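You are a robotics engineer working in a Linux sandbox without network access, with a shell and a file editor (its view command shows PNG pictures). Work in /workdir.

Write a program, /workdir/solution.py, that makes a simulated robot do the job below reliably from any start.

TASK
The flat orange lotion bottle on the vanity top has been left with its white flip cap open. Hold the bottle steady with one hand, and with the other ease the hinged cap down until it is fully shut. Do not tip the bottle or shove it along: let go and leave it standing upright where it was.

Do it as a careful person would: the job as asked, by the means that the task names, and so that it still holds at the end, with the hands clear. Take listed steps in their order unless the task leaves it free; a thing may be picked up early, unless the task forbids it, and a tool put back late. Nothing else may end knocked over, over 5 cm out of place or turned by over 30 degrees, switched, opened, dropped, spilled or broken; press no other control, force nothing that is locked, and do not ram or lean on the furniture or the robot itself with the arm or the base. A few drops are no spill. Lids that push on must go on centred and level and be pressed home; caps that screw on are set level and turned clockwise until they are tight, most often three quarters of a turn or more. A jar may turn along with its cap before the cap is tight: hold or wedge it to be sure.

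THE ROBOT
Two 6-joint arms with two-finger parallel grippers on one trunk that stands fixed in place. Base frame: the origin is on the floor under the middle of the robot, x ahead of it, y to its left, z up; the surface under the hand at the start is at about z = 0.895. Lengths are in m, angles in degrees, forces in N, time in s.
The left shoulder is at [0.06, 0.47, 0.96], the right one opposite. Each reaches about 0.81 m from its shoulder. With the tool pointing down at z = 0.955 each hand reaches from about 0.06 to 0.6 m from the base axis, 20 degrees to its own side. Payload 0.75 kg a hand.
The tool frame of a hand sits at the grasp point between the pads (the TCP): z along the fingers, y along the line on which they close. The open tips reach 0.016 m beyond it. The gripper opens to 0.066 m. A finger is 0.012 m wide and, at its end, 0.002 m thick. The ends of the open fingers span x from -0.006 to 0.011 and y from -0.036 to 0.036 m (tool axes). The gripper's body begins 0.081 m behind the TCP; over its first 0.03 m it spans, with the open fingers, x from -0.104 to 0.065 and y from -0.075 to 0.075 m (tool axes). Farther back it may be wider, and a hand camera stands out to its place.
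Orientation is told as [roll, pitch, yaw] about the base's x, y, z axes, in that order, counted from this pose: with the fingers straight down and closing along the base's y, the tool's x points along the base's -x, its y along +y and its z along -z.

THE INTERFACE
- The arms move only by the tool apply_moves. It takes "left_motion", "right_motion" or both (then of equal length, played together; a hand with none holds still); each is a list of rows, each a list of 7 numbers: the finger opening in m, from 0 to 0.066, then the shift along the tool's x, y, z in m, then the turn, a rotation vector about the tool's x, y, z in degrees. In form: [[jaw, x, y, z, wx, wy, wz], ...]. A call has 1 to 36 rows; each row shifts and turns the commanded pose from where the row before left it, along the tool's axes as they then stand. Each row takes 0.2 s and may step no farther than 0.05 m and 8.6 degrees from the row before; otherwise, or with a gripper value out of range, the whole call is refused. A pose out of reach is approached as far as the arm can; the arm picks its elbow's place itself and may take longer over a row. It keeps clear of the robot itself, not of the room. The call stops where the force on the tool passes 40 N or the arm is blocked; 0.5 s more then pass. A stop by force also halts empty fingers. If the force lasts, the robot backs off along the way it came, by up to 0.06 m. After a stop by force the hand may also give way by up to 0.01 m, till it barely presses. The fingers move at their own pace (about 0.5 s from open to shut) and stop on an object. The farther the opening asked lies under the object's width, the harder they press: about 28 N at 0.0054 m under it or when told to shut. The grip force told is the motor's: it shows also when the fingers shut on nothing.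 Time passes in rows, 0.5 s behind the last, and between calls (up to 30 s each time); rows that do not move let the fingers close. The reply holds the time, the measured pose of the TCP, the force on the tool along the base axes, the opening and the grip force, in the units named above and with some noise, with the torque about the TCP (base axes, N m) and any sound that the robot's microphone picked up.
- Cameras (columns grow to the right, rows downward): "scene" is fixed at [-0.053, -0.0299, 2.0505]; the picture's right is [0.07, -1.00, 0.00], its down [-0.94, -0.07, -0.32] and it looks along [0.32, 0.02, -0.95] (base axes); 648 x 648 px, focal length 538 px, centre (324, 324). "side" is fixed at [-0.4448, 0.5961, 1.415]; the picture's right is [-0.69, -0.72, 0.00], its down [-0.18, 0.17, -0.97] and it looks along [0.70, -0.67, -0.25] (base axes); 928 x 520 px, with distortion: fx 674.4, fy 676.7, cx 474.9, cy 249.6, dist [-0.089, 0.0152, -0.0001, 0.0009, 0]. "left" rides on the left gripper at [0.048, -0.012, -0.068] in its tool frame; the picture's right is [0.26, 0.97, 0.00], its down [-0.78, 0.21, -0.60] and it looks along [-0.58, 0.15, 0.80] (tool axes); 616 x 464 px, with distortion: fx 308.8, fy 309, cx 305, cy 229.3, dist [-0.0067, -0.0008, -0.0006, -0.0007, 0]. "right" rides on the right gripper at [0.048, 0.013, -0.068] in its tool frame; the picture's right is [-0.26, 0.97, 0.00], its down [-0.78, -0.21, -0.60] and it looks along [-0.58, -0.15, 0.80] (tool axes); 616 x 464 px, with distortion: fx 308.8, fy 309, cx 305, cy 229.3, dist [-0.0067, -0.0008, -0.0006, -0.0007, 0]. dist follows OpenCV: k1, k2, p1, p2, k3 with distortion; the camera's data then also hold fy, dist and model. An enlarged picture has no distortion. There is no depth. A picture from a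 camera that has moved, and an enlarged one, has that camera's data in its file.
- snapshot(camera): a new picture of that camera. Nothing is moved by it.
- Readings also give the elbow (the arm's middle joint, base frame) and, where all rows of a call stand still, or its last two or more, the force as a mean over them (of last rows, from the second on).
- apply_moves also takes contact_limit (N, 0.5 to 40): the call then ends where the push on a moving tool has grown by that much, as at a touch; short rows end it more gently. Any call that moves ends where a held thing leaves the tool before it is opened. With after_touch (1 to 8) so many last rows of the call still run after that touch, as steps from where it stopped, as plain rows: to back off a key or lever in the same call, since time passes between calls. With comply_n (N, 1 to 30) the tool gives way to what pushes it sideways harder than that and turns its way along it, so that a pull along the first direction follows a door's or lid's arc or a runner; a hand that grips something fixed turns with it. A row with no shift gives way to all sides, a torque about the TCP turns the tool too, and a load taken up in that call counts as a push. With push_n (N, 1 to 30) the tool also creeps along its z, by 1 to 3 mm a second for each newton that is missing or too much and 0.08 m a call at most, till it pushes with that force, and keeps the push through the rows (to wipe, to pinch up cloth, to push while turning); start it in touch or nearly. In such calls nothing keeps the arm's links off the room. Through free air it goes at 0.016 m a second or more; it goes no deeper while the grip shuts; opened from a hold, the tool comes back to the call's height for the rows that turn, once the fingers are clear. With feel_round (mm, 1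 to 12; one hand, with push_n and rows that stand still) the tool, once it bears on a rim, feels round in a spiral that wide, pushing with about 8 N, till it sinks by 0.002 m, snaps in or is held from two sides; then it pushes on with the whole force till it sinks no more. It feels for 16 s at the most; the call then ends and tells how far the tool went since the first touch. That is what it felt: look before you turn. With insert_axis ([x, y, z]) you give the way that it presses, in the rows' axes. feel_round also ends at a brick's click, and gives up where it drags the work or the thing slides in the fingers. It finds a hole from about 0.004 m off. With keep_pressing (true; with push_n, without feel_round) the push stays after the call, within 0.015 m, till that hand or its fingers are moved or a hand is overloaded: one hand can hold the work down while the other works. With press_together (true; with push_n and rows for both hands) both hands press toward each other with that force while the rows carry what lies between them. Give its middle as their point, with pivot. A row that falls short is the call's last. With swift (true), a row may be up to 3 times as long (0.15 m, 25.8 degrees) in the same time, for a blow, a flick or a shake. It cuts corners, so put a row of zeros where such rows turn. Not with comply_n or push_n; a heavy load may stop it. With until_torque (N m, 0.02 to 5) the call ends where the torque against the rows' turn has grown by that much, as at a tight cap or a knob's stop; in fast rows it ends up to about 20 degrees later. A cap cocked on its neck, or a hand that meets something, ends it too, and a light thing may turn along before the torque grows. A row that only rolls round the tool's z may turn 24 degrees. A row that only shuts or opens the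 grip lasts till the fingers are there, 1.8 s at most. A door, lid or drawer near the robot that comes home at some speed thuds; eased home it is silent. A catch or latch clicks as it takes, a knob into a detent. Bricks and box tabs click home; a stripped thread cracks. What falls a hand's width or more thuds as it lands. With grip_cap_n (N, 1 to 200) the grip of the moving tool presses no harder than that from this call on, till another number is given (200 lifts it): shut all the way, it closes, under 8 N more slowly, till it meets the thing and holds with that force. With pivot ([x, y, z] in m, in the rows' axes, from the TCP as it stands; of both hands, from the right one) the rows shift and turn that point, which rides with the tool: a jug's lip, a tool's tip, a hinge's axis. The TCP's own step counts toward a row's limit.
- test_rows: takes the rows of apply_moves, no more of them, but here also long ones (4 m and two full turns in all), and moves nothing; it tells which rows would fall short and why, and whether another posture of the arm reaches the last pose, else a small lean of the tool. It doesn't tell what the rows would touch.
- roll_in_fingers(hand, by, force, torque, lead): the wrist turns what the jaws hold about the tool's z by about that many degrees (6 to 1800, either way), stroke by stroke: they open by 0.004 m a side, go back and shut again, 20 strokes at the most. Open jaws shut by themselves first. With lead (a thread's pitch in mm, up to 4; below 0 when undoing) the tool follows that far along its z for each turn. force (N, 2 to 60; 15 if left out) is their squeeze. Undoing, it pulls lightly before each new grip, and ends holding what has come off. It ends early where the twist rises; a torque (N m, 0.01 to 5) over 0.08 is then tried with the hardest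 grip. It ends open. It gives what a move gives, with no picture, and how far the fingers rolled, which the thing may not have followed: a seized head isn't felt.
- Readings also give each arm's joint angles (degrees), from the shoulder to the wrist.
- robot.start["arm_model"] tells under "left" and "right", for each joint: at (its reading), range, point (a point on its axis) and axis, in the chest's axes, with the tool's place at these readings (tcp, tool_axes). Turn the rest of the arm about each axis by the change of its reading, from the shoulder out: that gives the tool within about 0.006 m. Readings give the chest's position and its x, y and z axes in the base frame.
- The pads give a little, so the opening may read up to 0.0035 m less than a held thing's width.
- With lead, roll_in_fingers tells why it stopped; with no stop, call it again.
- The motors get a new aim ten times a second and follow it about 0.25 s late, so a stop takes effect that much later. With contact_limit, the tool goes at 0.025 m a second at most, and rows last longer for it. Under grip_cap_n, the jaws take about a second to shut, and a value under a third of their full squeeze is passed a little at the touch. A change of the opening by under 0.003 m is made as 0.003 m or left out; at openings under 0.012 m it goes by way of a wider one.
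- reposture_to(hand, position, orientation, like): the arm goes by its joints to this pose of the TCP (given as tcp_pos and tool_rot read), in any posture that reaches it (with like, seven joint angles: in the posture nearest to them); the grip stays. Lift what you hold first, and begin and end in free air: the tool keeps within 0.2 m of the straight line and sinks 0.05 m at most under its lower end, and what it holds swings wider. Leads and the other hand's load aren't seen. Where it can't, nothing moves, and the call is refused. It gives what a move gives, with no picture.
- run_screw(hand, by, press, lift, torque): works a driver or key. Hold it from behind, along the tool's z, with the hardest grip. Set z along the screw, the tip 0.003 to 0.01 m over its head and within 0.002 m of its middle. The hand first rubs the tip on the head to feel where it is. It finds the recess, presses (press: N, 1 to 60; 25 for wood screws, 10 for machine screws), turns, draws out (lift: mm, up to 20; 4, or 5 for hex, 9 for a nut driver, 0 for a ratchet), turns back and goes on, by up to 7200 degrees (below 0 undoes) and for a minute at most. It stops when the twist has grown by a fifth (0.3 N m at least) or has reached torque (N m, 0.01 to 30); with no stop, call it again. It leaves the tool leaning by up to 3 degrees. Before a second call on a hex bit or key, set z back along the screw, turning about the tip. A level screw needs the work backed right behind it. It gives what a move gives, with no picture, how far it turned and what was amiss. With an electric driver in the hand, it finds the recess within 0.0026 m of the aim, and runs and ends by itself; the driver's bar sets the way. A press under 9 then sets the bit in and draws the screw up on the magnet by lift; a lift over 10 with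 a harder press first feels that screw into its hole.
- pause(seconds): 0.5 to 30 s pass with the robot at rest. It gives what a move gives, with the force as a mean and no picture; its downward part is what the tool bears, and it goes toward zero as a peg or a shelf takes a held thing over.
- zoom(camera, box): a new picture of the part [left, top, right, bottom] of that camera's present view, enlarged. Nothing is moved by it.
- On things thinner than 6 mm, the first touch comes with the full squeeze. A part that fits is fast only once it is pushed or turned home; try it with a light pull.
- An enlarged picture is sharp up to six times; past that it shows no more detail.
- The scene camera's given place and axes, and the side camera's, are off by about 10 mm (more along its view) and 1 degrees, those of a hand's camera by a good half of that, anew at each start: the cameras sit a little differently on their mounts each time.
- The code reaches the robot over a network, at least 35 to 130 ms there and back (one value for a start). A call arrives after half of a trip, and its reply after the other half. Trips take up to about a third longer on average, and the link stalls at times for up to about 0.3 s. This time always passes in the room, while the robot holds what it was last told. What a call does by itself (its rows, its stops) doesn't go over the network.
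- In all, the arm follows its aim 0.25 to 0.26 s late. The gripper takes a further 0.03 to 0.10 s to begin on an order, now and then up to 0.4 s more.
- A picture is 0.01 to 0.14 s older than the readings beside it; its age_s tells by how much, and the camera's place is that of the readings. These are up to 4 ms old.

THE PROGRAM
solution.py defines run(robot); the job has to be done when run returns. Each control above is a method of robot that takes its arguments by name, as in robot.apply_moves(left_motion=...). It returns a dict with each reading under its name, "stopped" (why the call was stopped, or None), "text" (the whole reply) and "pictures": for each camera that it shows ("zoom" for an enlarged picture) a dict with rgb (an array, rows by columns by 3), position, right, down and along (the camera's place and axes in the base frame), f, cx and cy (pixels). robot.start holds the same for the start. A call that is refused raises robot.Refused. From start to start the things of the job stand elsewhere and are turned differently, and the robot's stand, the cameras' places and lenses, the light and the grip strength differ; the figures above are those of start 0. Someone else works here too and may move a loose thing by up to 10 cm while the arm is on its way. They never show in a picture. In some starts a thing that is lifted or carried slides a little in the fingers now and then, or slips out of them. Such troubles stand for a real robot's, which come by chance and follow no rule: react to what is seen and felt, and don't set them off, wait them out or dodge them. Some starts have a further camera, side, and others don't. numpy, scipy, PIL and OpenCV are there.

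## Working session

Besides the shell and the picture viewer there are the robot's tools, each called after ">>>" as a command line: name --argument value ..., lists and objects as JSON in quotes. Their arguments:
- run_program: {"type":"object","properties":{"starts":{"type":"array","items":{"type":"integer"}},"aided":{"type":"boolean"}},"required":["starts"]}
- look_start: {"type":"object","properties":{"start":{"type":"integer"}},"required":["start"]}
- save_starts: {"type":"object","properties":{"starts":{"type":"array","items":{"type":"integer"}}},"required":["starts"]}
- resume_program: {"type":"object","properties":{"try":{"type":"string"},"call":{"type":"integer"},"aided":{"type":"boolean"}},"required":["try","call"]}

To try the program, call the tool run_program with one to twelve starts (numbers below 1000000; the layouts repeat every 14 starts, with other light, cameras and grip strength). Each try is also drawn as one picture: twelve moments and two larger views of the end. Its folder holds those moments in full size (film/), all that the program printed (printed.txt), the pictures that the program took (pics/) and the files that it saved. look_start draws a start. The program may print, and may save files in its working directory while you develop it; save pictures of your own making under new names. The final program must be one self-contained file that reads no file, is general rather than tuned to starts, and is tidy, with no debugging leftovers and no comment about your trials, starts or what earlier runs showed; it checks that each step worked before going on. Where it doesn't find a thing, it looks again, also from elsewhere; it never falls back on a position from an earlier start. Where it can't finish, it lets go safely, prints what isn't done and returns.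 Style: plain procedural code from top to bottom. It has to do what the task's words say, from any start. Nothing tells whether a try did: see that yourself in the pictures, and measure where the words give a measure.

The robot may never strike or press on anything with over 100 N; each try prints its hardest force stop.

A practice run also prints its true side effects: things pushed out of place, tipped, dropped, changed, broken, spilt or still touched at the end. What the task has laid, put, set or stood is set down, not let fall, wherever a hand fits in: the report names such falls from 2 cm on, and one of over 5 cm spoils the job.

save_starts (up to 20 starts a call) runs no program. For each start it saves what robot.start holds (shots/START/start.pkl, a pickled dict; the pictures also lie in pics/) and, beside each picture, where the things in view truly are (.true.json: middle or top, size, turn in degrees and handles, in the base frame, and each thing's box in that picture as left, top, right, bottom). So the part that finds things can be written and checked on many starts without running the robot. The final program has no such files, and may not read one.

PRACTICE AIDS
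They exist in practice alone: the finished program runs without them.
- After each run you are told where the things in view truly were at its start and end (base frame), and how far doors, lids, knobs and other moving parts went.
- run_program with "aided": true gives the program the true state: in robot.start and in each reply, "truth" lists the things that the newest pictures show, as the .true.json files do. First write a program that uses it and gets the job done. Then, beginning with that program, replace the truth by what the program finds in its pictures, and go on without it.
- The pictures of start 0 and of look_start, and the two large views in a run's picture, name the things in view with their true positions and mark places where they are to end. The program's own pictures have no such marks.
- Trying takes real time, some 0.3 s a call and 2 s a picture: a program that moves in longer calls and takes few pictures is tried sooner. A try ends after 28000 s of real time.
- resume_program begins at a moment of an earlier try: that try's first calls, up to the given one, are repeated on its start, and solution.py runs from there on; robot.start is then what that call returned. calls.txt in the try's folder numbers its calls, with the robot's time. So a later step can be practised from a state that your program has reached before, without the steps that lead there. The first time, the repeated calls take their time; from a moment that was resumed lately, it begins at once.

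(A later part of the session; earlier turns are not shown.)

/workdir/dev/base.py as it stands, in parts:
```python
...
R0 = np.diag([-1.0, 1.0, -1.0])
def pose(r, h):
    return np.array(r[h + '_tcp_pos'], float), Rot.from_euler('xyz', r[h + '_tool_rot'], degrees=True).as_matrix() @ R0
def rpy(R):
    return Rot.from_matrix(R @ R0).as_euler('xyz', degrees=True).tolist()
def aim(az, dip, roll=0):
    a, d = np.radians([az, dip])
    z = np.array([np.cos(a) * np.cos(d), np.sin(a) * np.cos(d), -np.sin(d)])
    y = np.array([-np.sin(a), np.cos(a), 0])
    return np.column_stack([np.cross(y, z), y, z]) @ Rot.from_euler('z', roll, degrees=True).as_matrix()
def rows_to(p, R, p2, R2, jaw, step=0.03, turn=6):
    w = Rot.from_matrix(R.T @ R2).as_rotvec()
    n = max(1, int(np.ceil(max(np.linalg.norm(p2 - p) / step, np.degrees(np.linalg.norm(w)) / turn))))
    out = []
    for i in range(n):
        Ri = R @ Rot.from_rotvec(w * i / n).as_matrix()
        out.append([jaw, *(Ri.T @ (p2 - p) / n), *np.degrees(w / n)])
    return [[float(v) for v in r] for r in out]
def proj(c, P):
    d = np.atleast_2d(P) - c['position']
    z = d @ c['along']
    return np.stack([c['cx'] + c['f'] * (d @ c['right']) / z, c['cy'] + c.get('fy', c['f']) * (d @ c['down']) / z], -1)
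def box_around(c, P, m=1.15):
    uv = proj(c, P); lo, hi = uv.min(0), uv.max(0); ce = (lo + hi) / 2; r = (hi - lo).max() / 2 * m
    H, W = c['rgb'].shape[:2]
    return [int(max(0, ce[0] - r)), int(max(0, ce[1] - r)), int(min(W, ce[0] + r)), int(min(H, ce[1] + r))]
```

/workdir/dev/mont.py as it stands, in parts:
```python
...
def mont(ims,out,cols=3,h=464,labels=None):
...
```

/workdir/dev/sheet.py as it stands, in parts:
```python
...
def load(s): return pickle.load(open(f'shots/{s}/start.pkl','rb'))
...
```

View /workdir/dev/m.png

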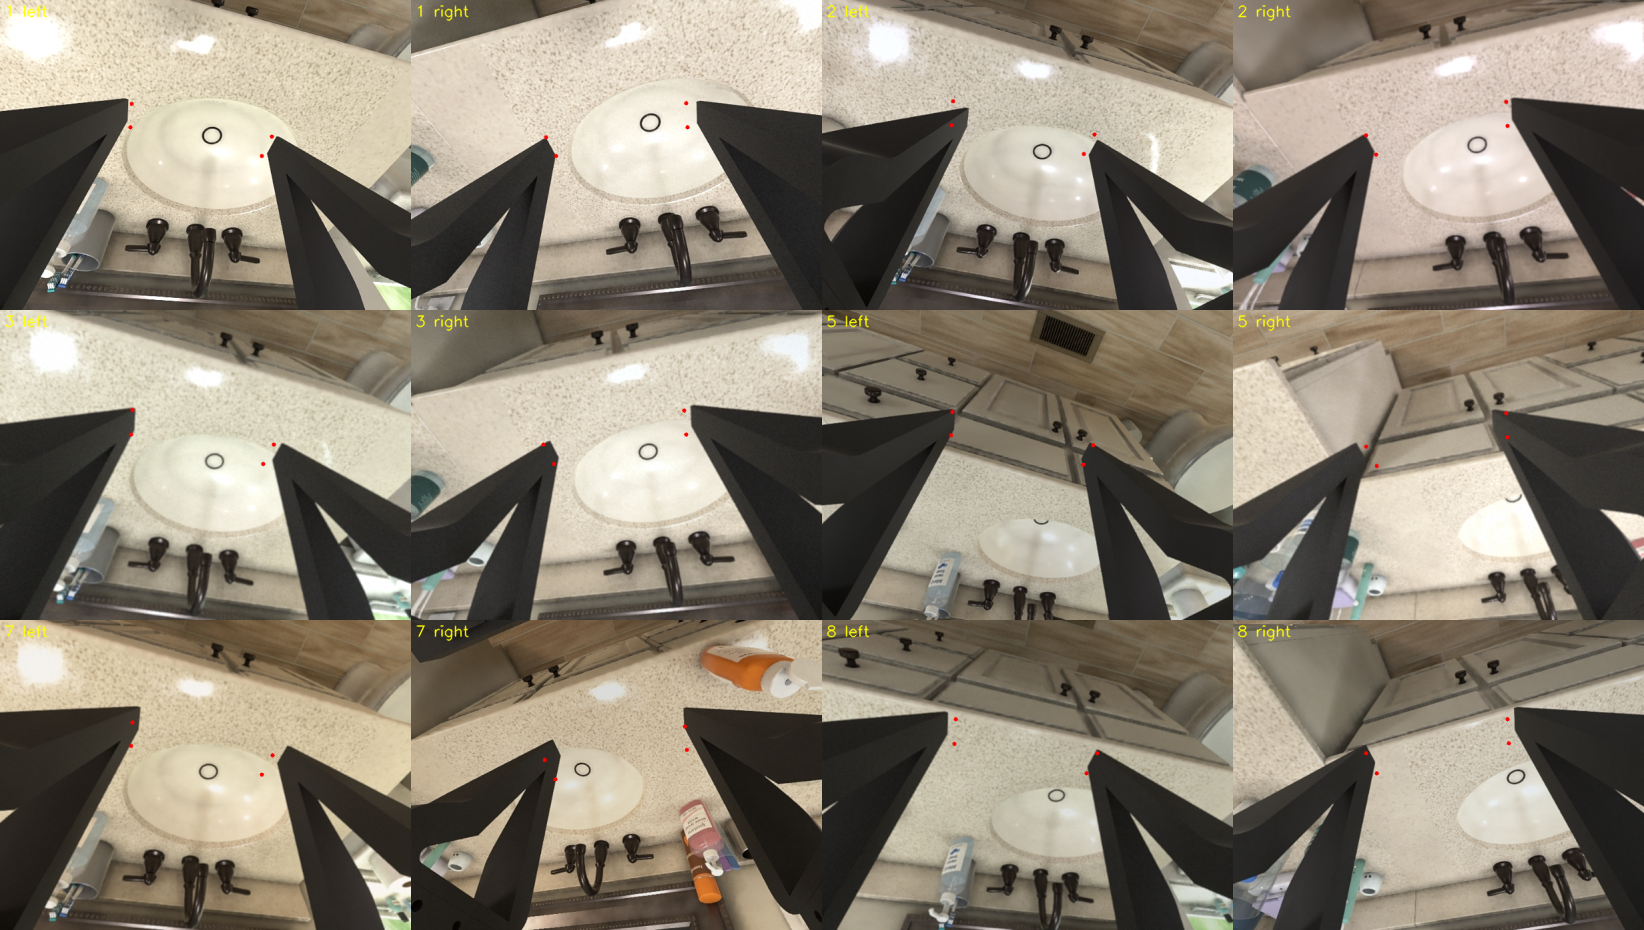

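>>> save_starts --starts '[20,21,22,23,24,25,26,27,28,29,30,31,32,33,34,35,36,37,38,39]'

```text
shots/20: start.pkl, pics/000_scene.true.json, pics/000_right.true.json, pics/000_left.true.json, pics/000_side.true.json
shots/21: start.pkl, pics/000_scene.true.json, pics/000_right.true.json, pics/000_left.true.json, pics/000_side.true.json
shots/22: start.pkl, pics/000_scene.true.json, pics/000_right.true.json, pics/000_left.true.json, pics/000_side.true.json
shots/23: start.pkl, pics/000_scene.true.json, pics/000_right.true.json, pics/000_left.true.json, pics/000_side.true.json
shots/24: start.pkl, pics/000_scene.true.json, pics/000_right.true.json, pics/000_left.true.json, pics/000_side.true.json
shots/25: start.pkl, pics/000_scene.true.json, pics/000_right.true.json, pics/000_left.true.json, pics/000_side.true.json
shots/26: start.pkl, pics/000_scene.true.json, pics/000_right.true.json, pics/000_left.true.json, pics/000_side.true.json
shots/27: start.pkl, pics/000_scene.true.json, pics/000_right.true.json, pics/000_left.true.json, pics/000_side.true.json
shots/28: start.pkl, pics/000_scene.true.json, pics/000_right.true.json, pics/000_left.true.json, pics/000_side.true.json
shots/29: start.pkl, pics/000_scene.true.json, pics/000_right.true.json, pics/000_left.true.json, pics/000_side.true.json
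shots/30: start.pkl, pics/000_scene.true.json, pics/000_right.true.json, pics/000_left.true.json, pics/000_side.true.json
shots/31: start.pkl, pics/000_scene.true.json, pics/000_right.true.json, pics/000_left.true.json, pics/000_side.true.json
shots/32: start.pkl, pics/000_scene.true.json, pics/000_right.true.json, pics/000_left.true.json, pics/000_side.true.json
shots/33: start.pkl, pics/000_scene.true.json, pics/000_right.true.json, pics/000_left.true.json, pics/000_side.true.json
shots/34: start.pkl, pics/000_scene.true.json, pics/000_right.true.json, pics/000_left.true.json, pics/000_side.true.json
shots/35: start.pkl, pics/000_scene.true.json, pics/000_right.true.json, pics/000_left.true.json, pics/000_side.true.json
shots/36: start.pkl, pics/000_scene.true.json, pics/000_right.true.json, pics/000_left.true.json, pics/000_side.true.json
shots/37: start.pkl, pics/000_scene.true.json, pics/000_right.true.json, pics/000_left.true.json, pics/000_side.true.json
shots/38: start.pkl, pics/000_scene.true.json, pics/000_right.true.json, pics/000_left.true.json, pics/000_side.true.json
shots/39: start.pkl, pics/000_scene.true.json, pics/000_right.true.json, pics/000_left.true.json, pics/000_side.true.json
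```

```bash
cd /workdir; cat > dev/s3.py <<'E'
import sys; sys.path.insert(0,'dev')
from base import *; from mont import mont
L=[]
for s,h in ((3,'left'),(2,'left')):
    d=pickle.load(open(f'shots/{s}/start.pkl','rb'))
    im=d['pictures'][h]['rgb']
    g=(np.clip(im/255.*2.2,0,1)**0.8*255).astype(np.uint8)
    L.append(cv2.resize(g[100:330,40:560],None,fx=3,fy=3,interpolation=cv2.INTER_CUBIC))
mont(L,'dev/m.png',1,600)
E
python3 dev/s3.py
```

```text
(no output)
```

View /workdir/dev/m.png

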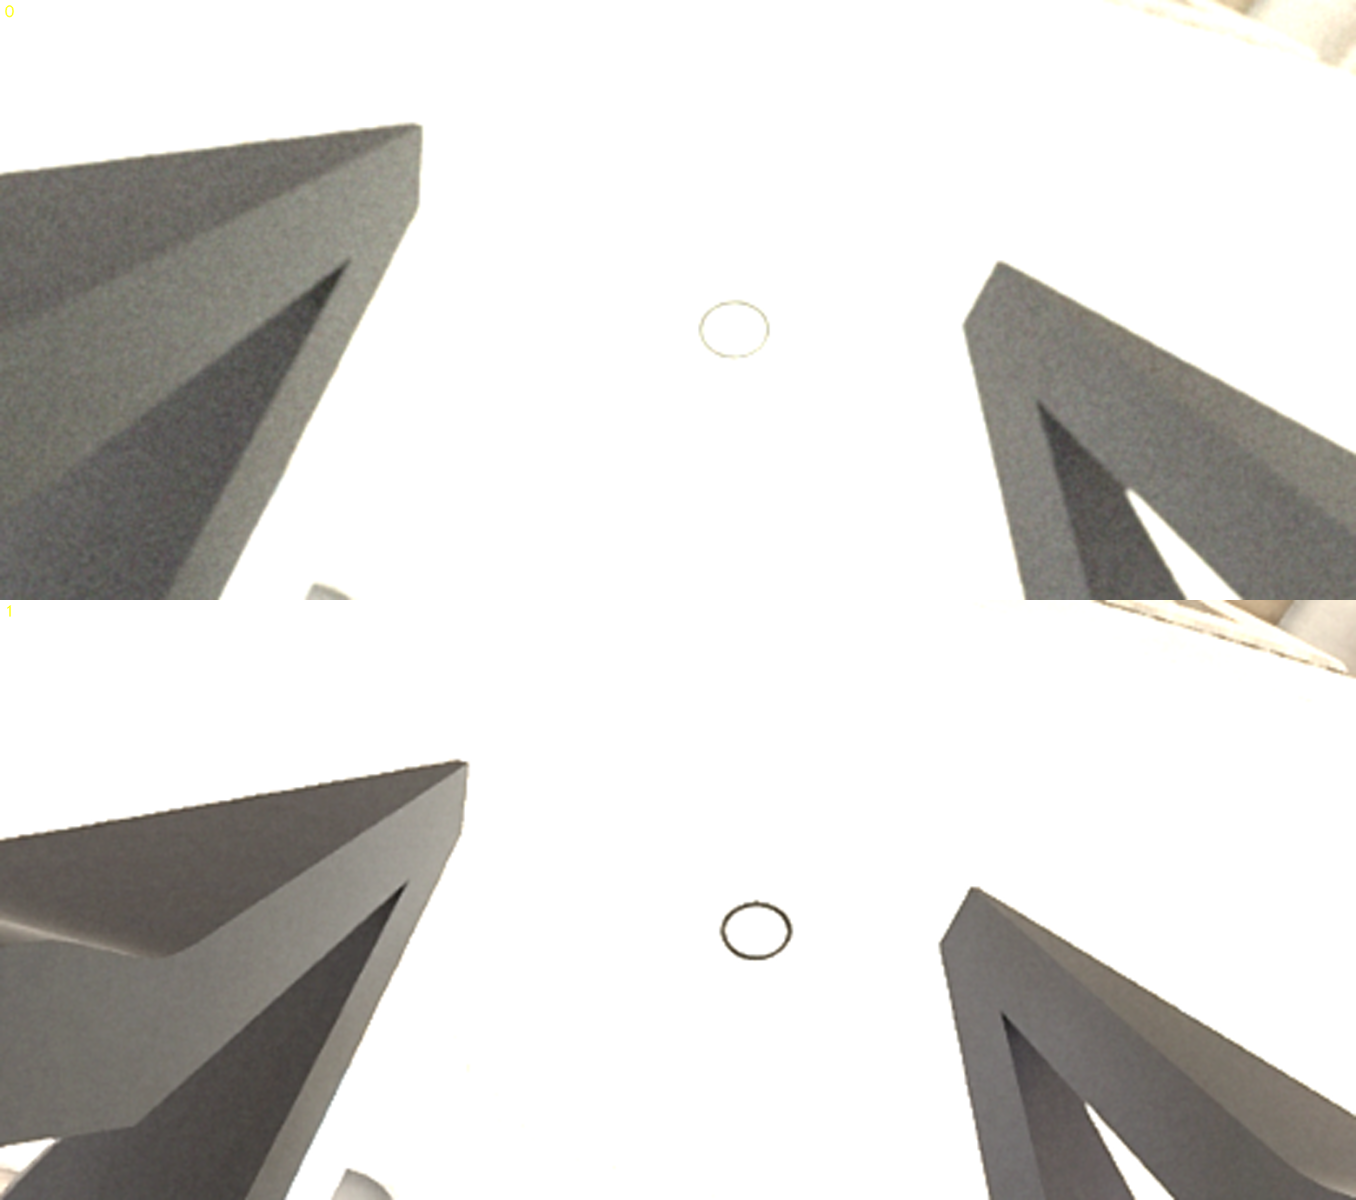

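```bash
cd /workdir; cat > dev/fing.py <<'E'
import sys; sys.path.insert(0,'dev')
from base import *; from mont import mont
from scipy.optimize import least_squares
from scipy.ndimage import map_coordinates
def project(c,pos,ax,P):
    d=(P-pos)@ax.T; x=d[...,0]/d[...,2]; y=d[...,1]/d[...,2]
    if 'dist' in c:
        k1,k2,p1,p2,k3=c['dist']; r2=x*x+y*y; g=1+r2*(k1+r2*(k2+r2*k3))
        x,y=x*g+2*p1*x*y+p2*(r2+2*x*x), y*g+p1*(r2+2*y*y)+2*p2*x*y
    return np.stack([c['cx']+c['f']*x,c['cy']+c.get('fy',c['f'])*y],-1)
def edges(m,w=0.066):
    xb,xa,zt,k1,k2,k3,t,e0,e1=m; out=[]
    for sy in (-1,1):
        y=w/2+e0; L=0.028
        segs=[((xb-k1*L,y+e1*L,zt-L),(xb,y,zt),14),((xb,y,zt),(xa,y,zt),8),((xa,y+t,zt),(xa+k2*L,y+t+k3*L,zt-L),14)]
        for a,b,n in segs:
            a=np.array(a)*[1,sy,1]; b=np.array(b)*[1,sy,1]
            s=np.linspace(.15,.85,n) if n==8 else np.linspace(.05,.95,n)
            for si in s: out.append((a+si*(b-a),(b-a)/np.linalg.norm(b-a)*sy))
    return np.array([o[0] for o in out]),np.array([o[1] for o in out])
m0=np.array([-0.005,0.006,0.016,0.2,0.35,0.2,0.001,0,0])
def cam(v,x): return v['pos']+x[:3], v['ax']@Rot.from_rotvec(x[3:]).as_matrix().T
def normals(v,x,P,T):
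    u=project(v['c'],*cam(v,x),P); t=project(v['c'],*cam(v,x),P+1e-4*T)-u; t/=np.linalg.norm(t,axis=1)[:,None]
    return u,np.stack([-t[:,1],t[:,0]],1)
def samp(g,u): return map_coordinates(g,[u[...,1]-.5,u[...,0]-.5],order=1,mode='nearest')
V=[]
models=set()
for s in range(40):
    d=pickle.load(open(f'shots/{s}/start.pkl','rb'))
    models|={(k,c.get('model'),c['rgb'].shape) for k,c in d['pictures'].items()}|{tuple(d['pictures'])}
    for h in ('left','right'):
        c=d['pictures'][h]; p,R=pose(d,h)
        g=c['rgb'].astype(np.float32).max(2)
        V.append(dict(s=s,h=h,c={k:c[k] for k in c if k!='rgb'},g=g,pos=R.T@(c['position']-p),ax=np.array([c['right'],c['down'],c['along']])@R,x=np.zeros(6)))
print(models)
for h in ('left','right'):
    pos=np.mean([v['pos'] for v in V if v['h']==h],0); ax=np.mean([v['ax'] for v in V if v['h']==h],0); print(h,pos.round(5),ax.round(4),np.std([v['pos'] for v in V if v['h']==h],0))
    for v in V:
        if v['h']==h: v['pos']=pos; v['ax']=Rot.from_matrix(ax).as_matrix()
m=m0.copy()
P,T=edges(m)
u,n=normals(V[0],np.zeros(6),P,T); print(u[[0,17,30,36,53,66]],n[[0,17,30,36,53,66]])
def coarse(v,m):
    P,T=edges(m); u,n=normals(v,np.zeros(6),P,T)
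    dark=cv2.GaussianBlur(1/(1+np.exp(np.clip((v['g']-70)/8,-30,30))),(0,0),2)
    gr=np.arange(-.012,.0121,.0015); G=np.stack(np.meshgrid(gr,gr,np.arange(-.018,.0181,.002)),-1).reshape(-1,3)@v['ax']
    U=project(v['c'],v['pos'],v['ax'],P[None]-G[:,None])
    sc=(samp(dark,U-SG*4*n)-samp(dark,U+SG*4*n)).mean(1)
    v['x']=np.r_[G[sc.argmax()],0,0,0]; return sc.max()
SG=-1 if n[0,0]<0 else 1
def measure(v,m,r):
    P,T=edges(m); u,n=normals(v,v['x'],P,T); n=n*SG
    o=np.arange(-r,r+.01,.25); prof=samp(v['g'],u[:,None]+o[None,:,None]*n[:,None])
    gr=prof[:,6:]-prof[:,:-6]; oo=o[3:-3]
    i=gr.argmax(1); k=np.arange(len(u))
    w=np.clip(gr-0.6*gr.max(1,keepdims=True),0,None)*(np.abs(oo[None]-oo[i][:,None])<2.5)
    off=(w*oo).sum(1)/(w.sum(1)+1e-9)
    v['q']=u+off[:,None]*n; v['n']=n; v['w']=(gr.max(1)>12)*1.0
def res(v,x,P):
    e=((project(v['c'],*cam(v,x),P)-v['q'])*v['n']).sum(1)*v['w']
    return e/np.sqrt(np.sqrt(1+(e/0.5)**2))
def prior(x): return np.r_[x[:3]/0.005,x[3:]/0.01]
from scipy.sparse import lil_matrix
for it,r in enumerate((10,6,4,3)):
    if it<2: print('coarse',np.min([coarse(v,m) for v in V]))
    for rr in (r,4):
        for v in V:
            measure(v,m,rr); P,_=edges(m)
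            v['x']=least_squares(lambda x:np.r_[res(v,x,P),prior(x)*.5],v['x'],x_scale=.001).x
    def F(z):
        P,_=edges(z[:9]); return np.concatenate([np.r_[res(v,z[9+6*i:15+6*i],P),prior(z[9+6*i:15+6*i])] for i,v in enumerate(V)])
    N=len(P)+6; S=lil_matrix((N*len(V),9+6*len(V))); S[:,:9]=1
    for i in range(len(V)): S[N*i:N*i+N,9+6*i:15+6*i]=1
    sol=least_squares(F,np.r_[m,np.concatenate([v['x'] for v in V])],jac_sparsity=S,x_scale='jac',max_nfev=25)
    m=sol.x[:9]
    for i,v in enumerate(V): v['x']=sol.x[9+6*i:15+6*i]
    P,_=edges(m); e=np.array([res(v,v['x'],P) for v in V]); print(m.round(5),np.sqrt((e**2).mean()),np.sqrt((e**2).mean(1)).max())
X=np.array([np.r_[v['ax']@v['x'][:3]*1000,np.degrees(v['ax']@v['x'][3:])] for v in V])
print(X.mean(0).round(2),X.std(0).round(2),np.abs(X).max(0).round(2)); print(e.mean(0).round(2))
E
time python3 dev/fing.py
```

```text
{('left', 'radial', (464, 616, 3)), ('scene', 'right', 'left', 'side'), ('side', 'radial', (520, 928, 3)), ('scene', None, (648, 648, 3)), ('right', 'radial', (464, 616, 3))}
left [ 0.04765 -0.01243 -0.06815] [[ 0.2559  0.9667  0.    ]
 [-0.7757  0.2054 -0.5968]
 [-0.5769  0.1527  0.8024]] [0.000695   0.00054643 0.00026989]
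right [ 0.04749  0.01268 -0.06775] [[-0.2561  0.9666 -0.    ]
 [-0.7757 -0.2056 -0.5967]
 [-0.5768 -0.1528  0.8025]] [0.00085691 0.00048822 0.00085488]
[[164.88858049 255.08959147]
 [197.16656511 170.64686307]
 [159.9071929  152.75378683]
 [408.50983087 300.36694504]
 [400.89506246 217.51742778]
 [451.20892154 221.08043546]] [[-0.91294931 -0.40807298]
 [-0.99810348 -0.06155845]
 [ 0.04786767  0.99885369]
 [ 0.98148183 -0.19155524]
 [ 0.87833919  0.47803793]
 [-0.41727934  0.90877828]]
coarse 0.37209356
[ 0.00703  0.01545  0.00142  0.33161  0.23518  0.35186  0.00101 -0.00552
  0.0701 ] 0.22272827510840257 1.0186287866879382
coarse 0.41218084
[ 0.01262  0.01959 -0.00802  0.36116  0.20718  0.42091  0.00169 -0.00936
  0.09682] 0.15554250843108736 0.41155319419418984
[ 0.01205  0.01916 -0.00702  0.35592  0.20609  0.42322  0.00171 -0.00897
  0.09744] 0.16448693787568183 0.4336457669381872
[ 0.01196  0.01908 -0.00686  0.35601  0.20539  0.42516  0.00171 -0.00891
  0.09742] 0.16026508076945228 0.43123666066619304
[-0.17  0.7   0.52 -0.02 -0.02 -0.06] [4.17 2.32 4.67 0.34 0.27 0.37] [11.26  8.33 13.27  0.77  0.65  0.97]
[-0.01 -0.01  0.01  0.    0.01  0.03  0.    0.01  0.02 -0.   -0.02 -0.02
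 -0.03 -0.04 -0.07 -0.06 -0.03 -0.01  0.01  0.03  0.06  0.04 -0.02  0.
 -0.01  0.01  0.02  0.01 -0.    0.03  0.01  0.01  0.02  0.02 -0.03 -0.14
 -0.   -0.02 -0.    0.    0.    0.01  0.03  0.02  0.01  0.01 -0.02  0.
 -0.02 -0.01 -0.07 -0.07 -0.04 -0.04 -0.    0.02  0.04  0.07 -0.   -0.01
  0.01 -0.01 -0.02 -0.01 -0.02 -0.02 -0.   -0.01  0.03  0.03  0.03 -0.02]
real	0m20.539s
user	0m19.434s
sys	0m1.223s
```

```bash
cd /workdir; sed -i 's/xb,xa,zt,k1,k2,k3,t,e0,e1=m; out=\[\]/xb,xa,zt,k1,k2,k3,t,e0,e1=m; out=[]; e0=0; e1=0/; s/gr=np.arange(-.012,.0121,.0015)/gr=np.arange(-.018,.0181,.0015)/' dev/fing.py; cat >> dev/fing.py <<'E'
for h in ('left','right'):
    Y=np.array([v['x'][:3]*1000 for v in V if v['h']==h]); print(h,'tool axes',Y.mean(0).round(2),Y.std(0).round(2))
print(np.corrcoef(X.T).round(2))
print(np.sort(np.sqrt((e**2).mean(1)))[-8:])
E
time python3 dev/fing.py | tail -24
```

```text
coarse 0.39071837
[-0.00093  0.01017  0.01568  0.18032  0.23102  0.34918 -0.00278  0.
  0.     ] 0.30450314918760407 0.4999396915731799
[-0.00094  0.01018  0.01567  0.18006  0.22988  0.35232 -0.00282  0.
  0.     ] 0.3039231043293188 0.5151858568340452
[-0.00094  0.01019  0.01567  0.18002  0.22989  0.35248 -0.00284  0.
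  0.     ] 0.30312639936431546 0.4982959274876393
[-0.31  0.32  0.24  0.17 -0.02 -0.13] [3.32 2.92 6.24 0.31 0.54 0.64] [10.84 11.54 17.26  0.91  1.04  1.52]
[ 0.16  0.15  0.13  0.13  0.12  0.08  0.03  0.01 -0.02 -0.06 -0.1  -0.12
 -0.14 -0.15 -0.1  -0.09 -0.05 -0.03 -0.    0.    0.02  0.12 -0.01  0.34
  0.28 -0.13 -0.15 -0.1  -0.11 -0.05 -0.06 -0.02  0.01  0.02  0.06  0.08
  0.14  0.15  0.13  0.11  0.08  0.03  0.01 -0.04 -0.05 -0.07 -0.08 -0.07
 -0.08 -0.07 -0.06 -0.04 -0.03 -0.04 -0.02  0.02  0.05  0.04  0.01  0.35
  0.27 -0.06 -0.07 -0.05 -0.05 -0.03 -0.03 -0.02  0.01 -0.02  0.02  0.03]
left tool axes [-0.19  1.33  0.18] [2.78 2.82 3.95]
right tool axes [ 0.22 -1.87 -0.18] [5.13 3.63 6.43]
[[ 1.   -0.15  0.1   0.16 -0.08 -0.21]
 [-0.15  1.   -0.02 -0.64 -0.03  0.03]
 [ 0.1  -0.02  1.   -0.32  0.02 -0.08]
 [ 0.16 -0.64 -0.32  1.    0.02  0.05]
 [-0.08 -0.03  0.02  0.02  1.    0.67]
 [-0.21  0.03 -0.08  0.05  0.67  1.  ]]
[0.37527853 0.39075284 0.39827711 0.40071918 0.41368575 0.41818089
 0.41855866 0.49829593]
real	0m22.290s
user	0m21.090s
sys	0m1.340s
```

```bash
cd /workdir; sed -i 's/out=\[\]; e0=0; e1=0/out=[]; e0=0/' dev/fing.py; time python3 dev/fing.py | tail -22
```

```text
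  0.09352] 0.15219149935020543 0.423288144135714
[-0.00125  0.00854  0.01576  0.34801  0.20689  0.41997  0.00223  0.
  0.09327] 0.155016362649129 0.4493629790205927
[-0.00125  0.00854  0.01576  0.34814  0.20696  0.41965  0.00224  0.
  0.09333] 0.15402774969522023 0.4209100529725754
[-0.18  0.05  0.04 -0.01 -0.02 -0.05] [3.27 3.16 6.38 0.31 0.23 0.36] [10.73 12.25 17.49  0.68  0.74  0.99]
[-0.    0.02  0.02  0.    0.    0.02  0.02  0.    0.01 -0.01 -0.02 -0.02
 -0.02 -0.02 -0.07 -0.07 -0.03 -0.02 -0.    0.02  0.05  0.03 -0.   -0.01
  0.01 -0.01  0.01 -0.03  0.01 -0.01  0.01 -0.    0.   -0.01  0.01 -0.01
 -0.01 -0.   -0.01  0.01  0.01  0.01 -0.01  0.   -0.02  0.    0.   -0.03
 -0.03  0.01 -0.07 -0.07 -0.03 -0.03 -0.    0.02  0.05  0.07  0.01  0.
  0.01  0.02  0.    0.01 -0.   -0.01 -0.   -0.   -0.01 -0.01  0.01 -0.  ]
left tool axes [-0.31  0.16  0.54] [3.12 2.88 4.02]
right tool axes [ 0.32 -0.37 -0.54] [5.82 4.19 6.03]
[[ 1.   -0.19  0.07  0.14  0.4  -0.04]
 [-0.19  1.    0.17 -0.33 -0.08 -0.26]
 [ 0.07  0.17  1.   -0.16 -0.09 -0.04]
 [ 0.14 -0.33 -0.16  1.    0.19  0.16]
 [ 0.4  -0.08 -0.09  0.19  1.   -0.12]
 [-0.04 -0.26 -0.04  0.16 -0.12  1.  ]]
[0.25772974 0.2583442  0.25970771 0.26305592 0.29915491 0.33445604
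 0.36893472 0.42091005]
real	0m23.529s
user	0m22.360s
sys	0m1.220s
```

```bash
cd /workdir; cat > dev/plan.py <<'E'
UP = np.array([0.0, 0.0, 1.0])
COUNTER = 0.895
SHOULDER = {'left': np.array([0.06, 0.47, 0.96]), 'right': np.array([0.06, -0.47, 0.96])}
UPPER_ARM, FOREARM, HAND = 0.3059, 0.3, 0.2
TIP = np.array([0.0085, 0.0, 0.0158])

def heading(deg):
    return np.array([np.cos(np.radians(deg)), np.sin(np.radians(deg)), 0.0])

def posture(hand, p, R):
    wrist = p - HAND * R[:, 2]
    v = wrist - SHOULDER[hand]
    reach = np.linalg.norm(v)
    az = np.degrees(np.arctan2(v[1], v[0]))
    rise = np.arcsin(v[2] / reach) + np.arccos(np.clip((reach**2 + UPPER_ARM**2 - FOREARM**2) / (2 * reach * UPPER_ARM), -1, 1))
    elbow = SHOULDER[hand] + UPPER_ARM * (np.cos(rise) * heading(az) + np.sin(rise) * UP)
    fore = (wrist - elbow) / np.linalg.norm(wrist - elbow)
    across = heading(az + 90)
    M = np.array([fore, across, np.cross(fore, across)]) @ np.column_stack([R[:, 2], R[:, 1], -R[:, 0]])
    roll, bend, twist = np.degrees([np.arctan2(M[1, 0], -M[2, 0]), np.arccos(np.clip(M[0, 0], -1, 1)), np.arctan2(M[0, 1], M[0, 2])])
    if abs(roll) > 120:
        roll, bend, twist = roll - 180 * np.sign(roll), -bend, twist - 180 * np.sign(twist)
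    s = 1 if hand == 'right' else -1
    shoulder = 78.77 - np.degrees(rise)
    joints = np.array([s * az, shoulder, 0, 90 - np.degrees(np.arcsin(fore[2])) - shoulder, s * roll, bend, s * twist])
    return joints, reach, elbow

def hull(hand, p, R, jaw):
    balls = [(0.0, y, -0.096, 0.028) for y in (-0.055, -0.02, 0.02, 0.055)]
    balls += [(0, 0, -0.135, 0.035), (0, 0, -0.18, 0.035), (-0.084, 0, -0.117, 0.031), (-0.045, 0, -0.125, 0.025), (0.048, 0, -0.078, 0.026)]
    for s in (-1, 1):
        balls += [(0.003, s * (jaw / 2 + 0.002), 0.008, 0.009), (0, s * (jaw / 2 + 0.008), -0.018, 0.016), (0, s * (jaw / 2 + 0.016), -0.052, 0.026)]
    balls = np.array(balls)
    wrist, elbow = p - HAND * R[:, 2], posture(hand, p, R)[2]
    arm = [np.r_[wrist + t * (elbow - wrist), 0.04] for t in np.linspace(0, 1, 7)]
    return np.vstack([np.column_stack([p + balls[:, :3] @ R.T, balls[:, 3]]), arm])

def gap(a, b):
    return (np.linalg.norm(a[:, None, :3] - b[None, :, :3], axis=2) - a[:, None, 3] - b[None, :, 3]).min()

def strain(hand, p, R):
    q, reach, _ = posture(hand, p, R)
    return (max(0, reach - 0.57) / 0.012)**2 + (max(0, 22 - abs(q[5])) / 10)**2 + (max(0, abs(q[5]) - 95) / 8)**2 + (max(0, 0.3 - reach) / 0.02)**2

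def wrap(a):
    return (a + 180) % 360 - 180

GRIP_Z = 0.112
def plan(foot, yaw, hands=('left', 'right')):
    best = None
    for holder in hands:
        pusher = 'right' if holder == 'left' else 'left'
        top = foot + 0.19 * UP
        natural = np.degrees(np.arctan2(*(top - SHOULDER[pusher])[1::-1]))
        pushes = []
        for off in range(-30, 61, 10):
            az = natural + off * (1 if pusher == 'right' else -1)
            for dip in (25, 32, 40, 48):
                R = aim(az, dip)
                p = top - R @ TIP
                front = max(0, heading(az) @ heading(yaw + 90))
                cost = strain(pusher, p + 0.035 * UP, R) + (off / 30)**2 + ((dip - 45) / 20)**2 + 0.5 * front**2
                pushes.append((cost, az, dip, np.vstack([hull(pusher, p + d, R, 0) for d in (0.01 * heading(yaw - 90), 0.025 * UP + 0.02 * heading(yaw + 90))])))
        for az in (wrap(yaw), wrap(yaw + 180)):
            for dip in (8, 14, 20, 26):
                R = aim(az, dip)
                p = foot + GRIP_Z * UP
                cost = strain(holder, p, R) + 0.5 * strain(holder, p - 0.07 * R[:, 2], R) + ((dip - 18) / 12)**2 + (max(0, abs(az) - 85) / 15)**2
                body = hull(holder, p, R, 0.04)
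                for c, az2, dip2, balls in pushes:
                    if best and cost + c > best[0]:
                        continue
                    g = gap(body, balls)
                    total = cost + c + (max(0, 0.035 - g) / 0.012)**2
                    if not best or total < best[0]:
                        best = (total, holder, az, dip, pusher, az2, dip2, g)
    return best
E
cat > dev/s4.py <<'E'
exec(open('dev/base.py').read()); exec(open('dev/plan.py').read())
import json
print(posture('left',np.array([0.372, 0.2391, 1.0714]),Rot.from_euler('xyz',[-0.9, -69.3, -103.6],degrees=True).as_matrix()@R0)[0].round(1),'vs [7.9, 4.7, 0.0, 107.1, 68.3, 88.2, -112.4]')
def show(tag,foot,yaw):
    t=time.time(); c,h,az,dip,pu,az2,dip2,g=plan(foot,yaw)
    q,r,_=posture(h,foot+GRIP_Z*UP,aim(az,dip)); R=aim(az2,dip2); q2,r2,_=posture(pu,foot+.19*UP-R@TIP,R)
    print(tag,foot[:2].round(2),round(yaw),f'c {c:.1f} {h} az {az:.0f} dip {dip} reach {r:.3f} q',q[4:].round(),f'| az {az2:.0f} dip {dip2} reach {r2:.3f}',q2[4:].round(),f'gap {g:.3f} front {heading(az2)@heading(yaw+90):.2f} t {time.time()-t:.2f}')
for s in range(14):
    b=[o for o in json.load(open(f'shots/{s}/pics/000_scene.true.json'))['things'] if o['name']=='after sun lotion'][0]
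    show(s,np.array([*b['centre'][:2],COUNTER]),b['yaw'])
for x in (.3,.56,.62):
  for yaw in (0,25,50,180):
    show('g',np.array([x,0.05,COUNTER]),yaw)
E
python3 dev/s4.py
```

```text
[   7.9    4.7    0.   107.2   68.4   88.2 -112.5] vs [7.9, 4.7, 0.0, 107.1, 68.3, 88.2, -112.4]
0 [0.32 0.06] -105 c 0.4 right az 75 dip 14 reach 0.411 q [-42. -26.  35.] | az -57 dip 48 reach 0.459 [-0. 46.  0.] gap 0.054 front 0.74 t 0.03
1 [ 0.4  -0.03] -110 c 0.4 right az 70 dip 20 reach 0.399 q [ 112.   27. -124.] | az -56 dip 48 reach 0.550 [-0. 55.  0.] gap 0.039 front 0.81 t 0.03
2 [0.45 0.03] -70 c 0.5 left az -70 dip 20 reach 0.437 q [ 101.   30. -114.] | az 52 dip 40 reach 0.546 [-0. 44.  0.] gap 0.039 front 0.85 t 0.03
3 [ 0.45 -0.08] -76 c 0.4 left az -76 dip 20 reach 0.518 q [ 82.  27. -92.] | az 45 dip 48 reach 0.504 [-0. 49. -0.] gap 0.037 front 0.86 t 0.03
4 [0.4  0.01] 168 c 1.0 left az -12 dip 14 reach 0.454 q [-93.  56. 117.] | az 75 dip 40 reach 0.518 [ 29.  47. -39.] gap 0.028 front -1.00 t 0.03
5 [0.56 0.01] -68 c 1.5 left az -68 dip 20 reach 0.529 q [ 79.  33. -90.] | az 44 dip 25 reach 0.549 [ 0. 24.  0.] gap 0.037 front 0.93 t 0.03
6 [0.39 0.01] -81 c 0.3 left az -81 dip 20 reach 0.421 q [  98.   36. -115.] | az 56 dip 48 reach 0.531 [ 0. 52. -0.] gap 0.042 front 0.69 t 0.03
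7 [ 0.33 -0.05] 74 c 0.1 right az 74 dip 20 reach 0.346 q [ 118.   29. -131.] | az -62 dip 48 reach 0.535 [-0. 53.  0.] gap 0.041 front -0.69 t 0.03
8 [ 0.54 -0.01] -25 c 1.7 left az -25 dip 8 reach 0.503 q [-119.   32.  127.] | az 54 dip 32 reach 0.552 [ 20.  36. -23.] gap 0.037 front 0.98 t 0.03
9 [ 0.42 -0.02] 158 c 0.6 left az -22 dip 14 reach 0.466 q [-99.  44. 117.] | az 71 dip 40 reach 0.503 [ 30.  46. -40.] gap 0.033 front -1.00 t 0.03
10 [0.48 0.02] 151 c 0.8 left az -29 dip 14 reach 0.451 q [-119.   29.  129.] | az 59 dip 32 reach 0.532 [ 22.  33. -26.] gap 0.030 front -1.00 t 0.03
11 [ 0.38 -0.06] -172 c 1.2 right az 8 dip 14 reach 0.421 q [-93.  60. 121.] | az -78 dip 40 reach 0.542 [ 27.  50. -36.] gap 0.033 front 1.00 t 0.03
12 [ 0.47 -0.01] 10 c 1.6 right az 10 dip 8 reach 0.481 q [-102.   54.  120.] | az -70 dip 40 reach 0.558 [ 26.  52. -34.] gap 0.030 front -0.98 t 0.03
13 [ 0.44 -0.04] -39 c 0.6 left az -39 dip 14 reach 0.463 q [ 57. -24. -49.] | az 48 dip 48 reach 0.520 [ 0. 51. -0.] gap 0.035 front 1.00 t 0.03
g [0.3  0.05] 0 c 1.1 left az 0 dip 14 reach 0.433 q [-81.  77. 120.] | az 85 dip 48 reach 0.532 [ 21.  57. -31.] gap 0.034 front 1.00 t 0.03
g [0.3  0.05] 25 c 0.3 right az 25 dip 14 reach 0.453 q [-94.  54. 117.] | az -70 dip 48 reach 0.454 [ 13.  47. -19.] gap 0.033 front -1.00 t 0.03
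g [0.3  0.05] 50 c 0.1 right az 50 dip 20 reach 0.411 q [-115.   23.  124.] | az -60 dip 40 reach 0.422 [ 0. 33. -0.] gap 0.035 front -0.94 t 0.03
g [0.3  0.05] 180 c 1.1 left az 0 dip 14 reach 0.433 q [-81.  77. 120.] | az 85 dip 40 reach 0.505 [ 29.  46. -40.] gap 0.026 front -1.00 t 0.03
g [0.56 0.05] 0 c 11.2 left az 0 dip 8 reach 0.523 q [-97.  54. 112.] | az 56 dip 25 reach 0.578 [ 23.  33. -25.] gap 0.007 front 0.83 t 0.03
g [0.56 0.05] 25 c 1.4 right az 25 dip 14 reach 0.553 q [-87.  28.  94.] | az -60 dip 32 reach 0.548 [ 35.  42. -43.] gap 0.027 front -1.00 t 0.03
g [0.56 0.05] 50 c 1.7 right az 50 dip 8 reach 0.529 q [-22. -14.  21.] | az -40 dip 32 reach 0.535 [-0. 31. -0.] gap 0.043 front -1.00 t 0.03
g [0.56 0.05] 180 c 12.6 right az 0 dip 8 reach 0.606 q [-77.  62.  77.] | az -70 dip 32 reach 0.563 [ 44.  53. -54.] gap 0.028 front 0.94 t 0.03
g [0.62 0.05] 0 c 34.9 left az 0 dip 8 reach 0.559 q [-93.  49. 103.] | az 53 dip 25 reach 0.618 [ 16.  48. -17.] gap 0.005 front 0.80 t 0.03
g [0.62 0.05] 25 c 4.9 right az 25 dip 8 reach 0.584 q [-89.  24.  93.] | az -57 dip 25 reach 0.570 [ 42.  38. -47.] gap 0.034 front -0.99 t 0.03
g [0.62 0.05] 50 c 3.2 right az 50 dip 8 reach 0.573 q [ 110.   10. -112.] | az -37 dip 25 reach 0.555 [ 0. 25.  0.] gap 0.041 front -1.00 t 0.03
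g [0.62 0.05] 180 c 42.7 left az 0 dip 8 reach 0.559 q [-93.  49. 103.] | az 53 dip 25 reach 0.618 [ 16.  48. -17.] gap -0.011 front -0.80 t 0.03
```

```bash
cd /workdir; cat > dev/e2.py <<'E'
def run(robot):
    s = robot.start
    log = []
    st = {'r': s}
    def keep(tag, r):
        log.append((tag, st['r'], r)); return r
    def bottle(r):
        b = [o for o in r['truth'] if o['name'] == 'after sun lotion']
        if b: st['b'] = b[0]
        b = st['b']
        return np.array([*b['centre'][:2], COUNTER]), b['yaw']
    def corners(foot, z0=0, z1=.22, w=.04):
        return np.array([foot + [dx, dy, z] for dx in (-w, w) for dy in (-w, w) for z in (z0, z1)])
    def go(h, p2, R2, jaw):
        p, R = pose(st['r'], h)
        st['r'] = r = robot.apply_moves(**{h + '_motion': rows_to(p, R, p2, R2, jaw, 0.02, 5) + [[jaw, 0, 0, 0, 0, 0, 0]]})
        pm, Rm = pose(r, h)
        print(h, 'err', ((pm - p2) * 1000).round(1), Rot.from_matrix(Rm @ R2.T).as_rotvec(degrees=True).round(1), r[h + '_joint angles'][4:], r['stopped'])
    def repost(h, p2, R2):
        q = posture(h, p2, R2)[0]
        st['r'] = r = robot.reposture_to(hand=h, position=p2.tolist(), orientation=rpy(R2), like=q.tolist())
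        pm, Rm = pose(r, h)
        print(h, 'repost', r['clock'], ((pm - p2) * 1000).round(1), Rot.from_matrix(Rm @ R2.T).as_rotvec(degrees=True).round(1), r[h + '_joint angles'][4:], q[4:].round(), r['stopped'])
    foot, yaw = bottle(s)
    keep('scene', robot.zoom(camera='scene', box=box_around(s['pictures']['scene'], corners(foot))))
    keep('side', robot.zoom(camera='side', box=box_around(s['pictures']['side'], corners(foot, w=.02), 1.05)))
    c, h, az, dip, pu, az2, dip2, g = plan(foot, yaw)
    R = aim(az, dip); R2 = aim(az2, dip2)
    repost(h, foot + GRIP_Z * UP - 0.16 * R[:, 2] + 0.02 * UP, R)
    r = keep('hold_far', robot.snapshot(camera=h))
    f2, y2 = bottle(r)
    if np.linalg.norm(f2 - foot) > 0.002: print('MOVED', foot, f2, yaw, y2)
    repost(pu, foot + 0.21 * UP - 0.14 * heading(az2), R2)
    r = keep('push_far', robot.snapshot(camera=pu))
    f2, y2 = bottle(r)
    if np.linalg.norm(f2 - foot) > 0.002: print('MOVED', foot, f2, yaw, y2)
    else:
        go(h, foot + GRIP_Z * UP - 0.075 * R[:, 2], R, 0.066)
        r = keep('hold_near', robot.snapshot(camera=h))
        keep('hold_near_zoom', robot.zoom(camera=h, box=box_around(r['pictures'][h], corners(foot, .15, .22, .025))))
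        go(pu, foot + 0.21 * UP - 0.07 * heading(az2), R2, 0.066)
        r = keep('push_near', robot.snapshot(camera=pu))
        keep('push_near_zoom', robot.zoom(camera=pu, box=box_around(r['pictures'][pu], corners(foot, .15, .22, .025))))
    pickle.dump((s, log), open('log.pkl', 'wb'))
E
cat dev/base.py dev/plan.py dev/e2.py > solution.py
```

```text
(no output)
```

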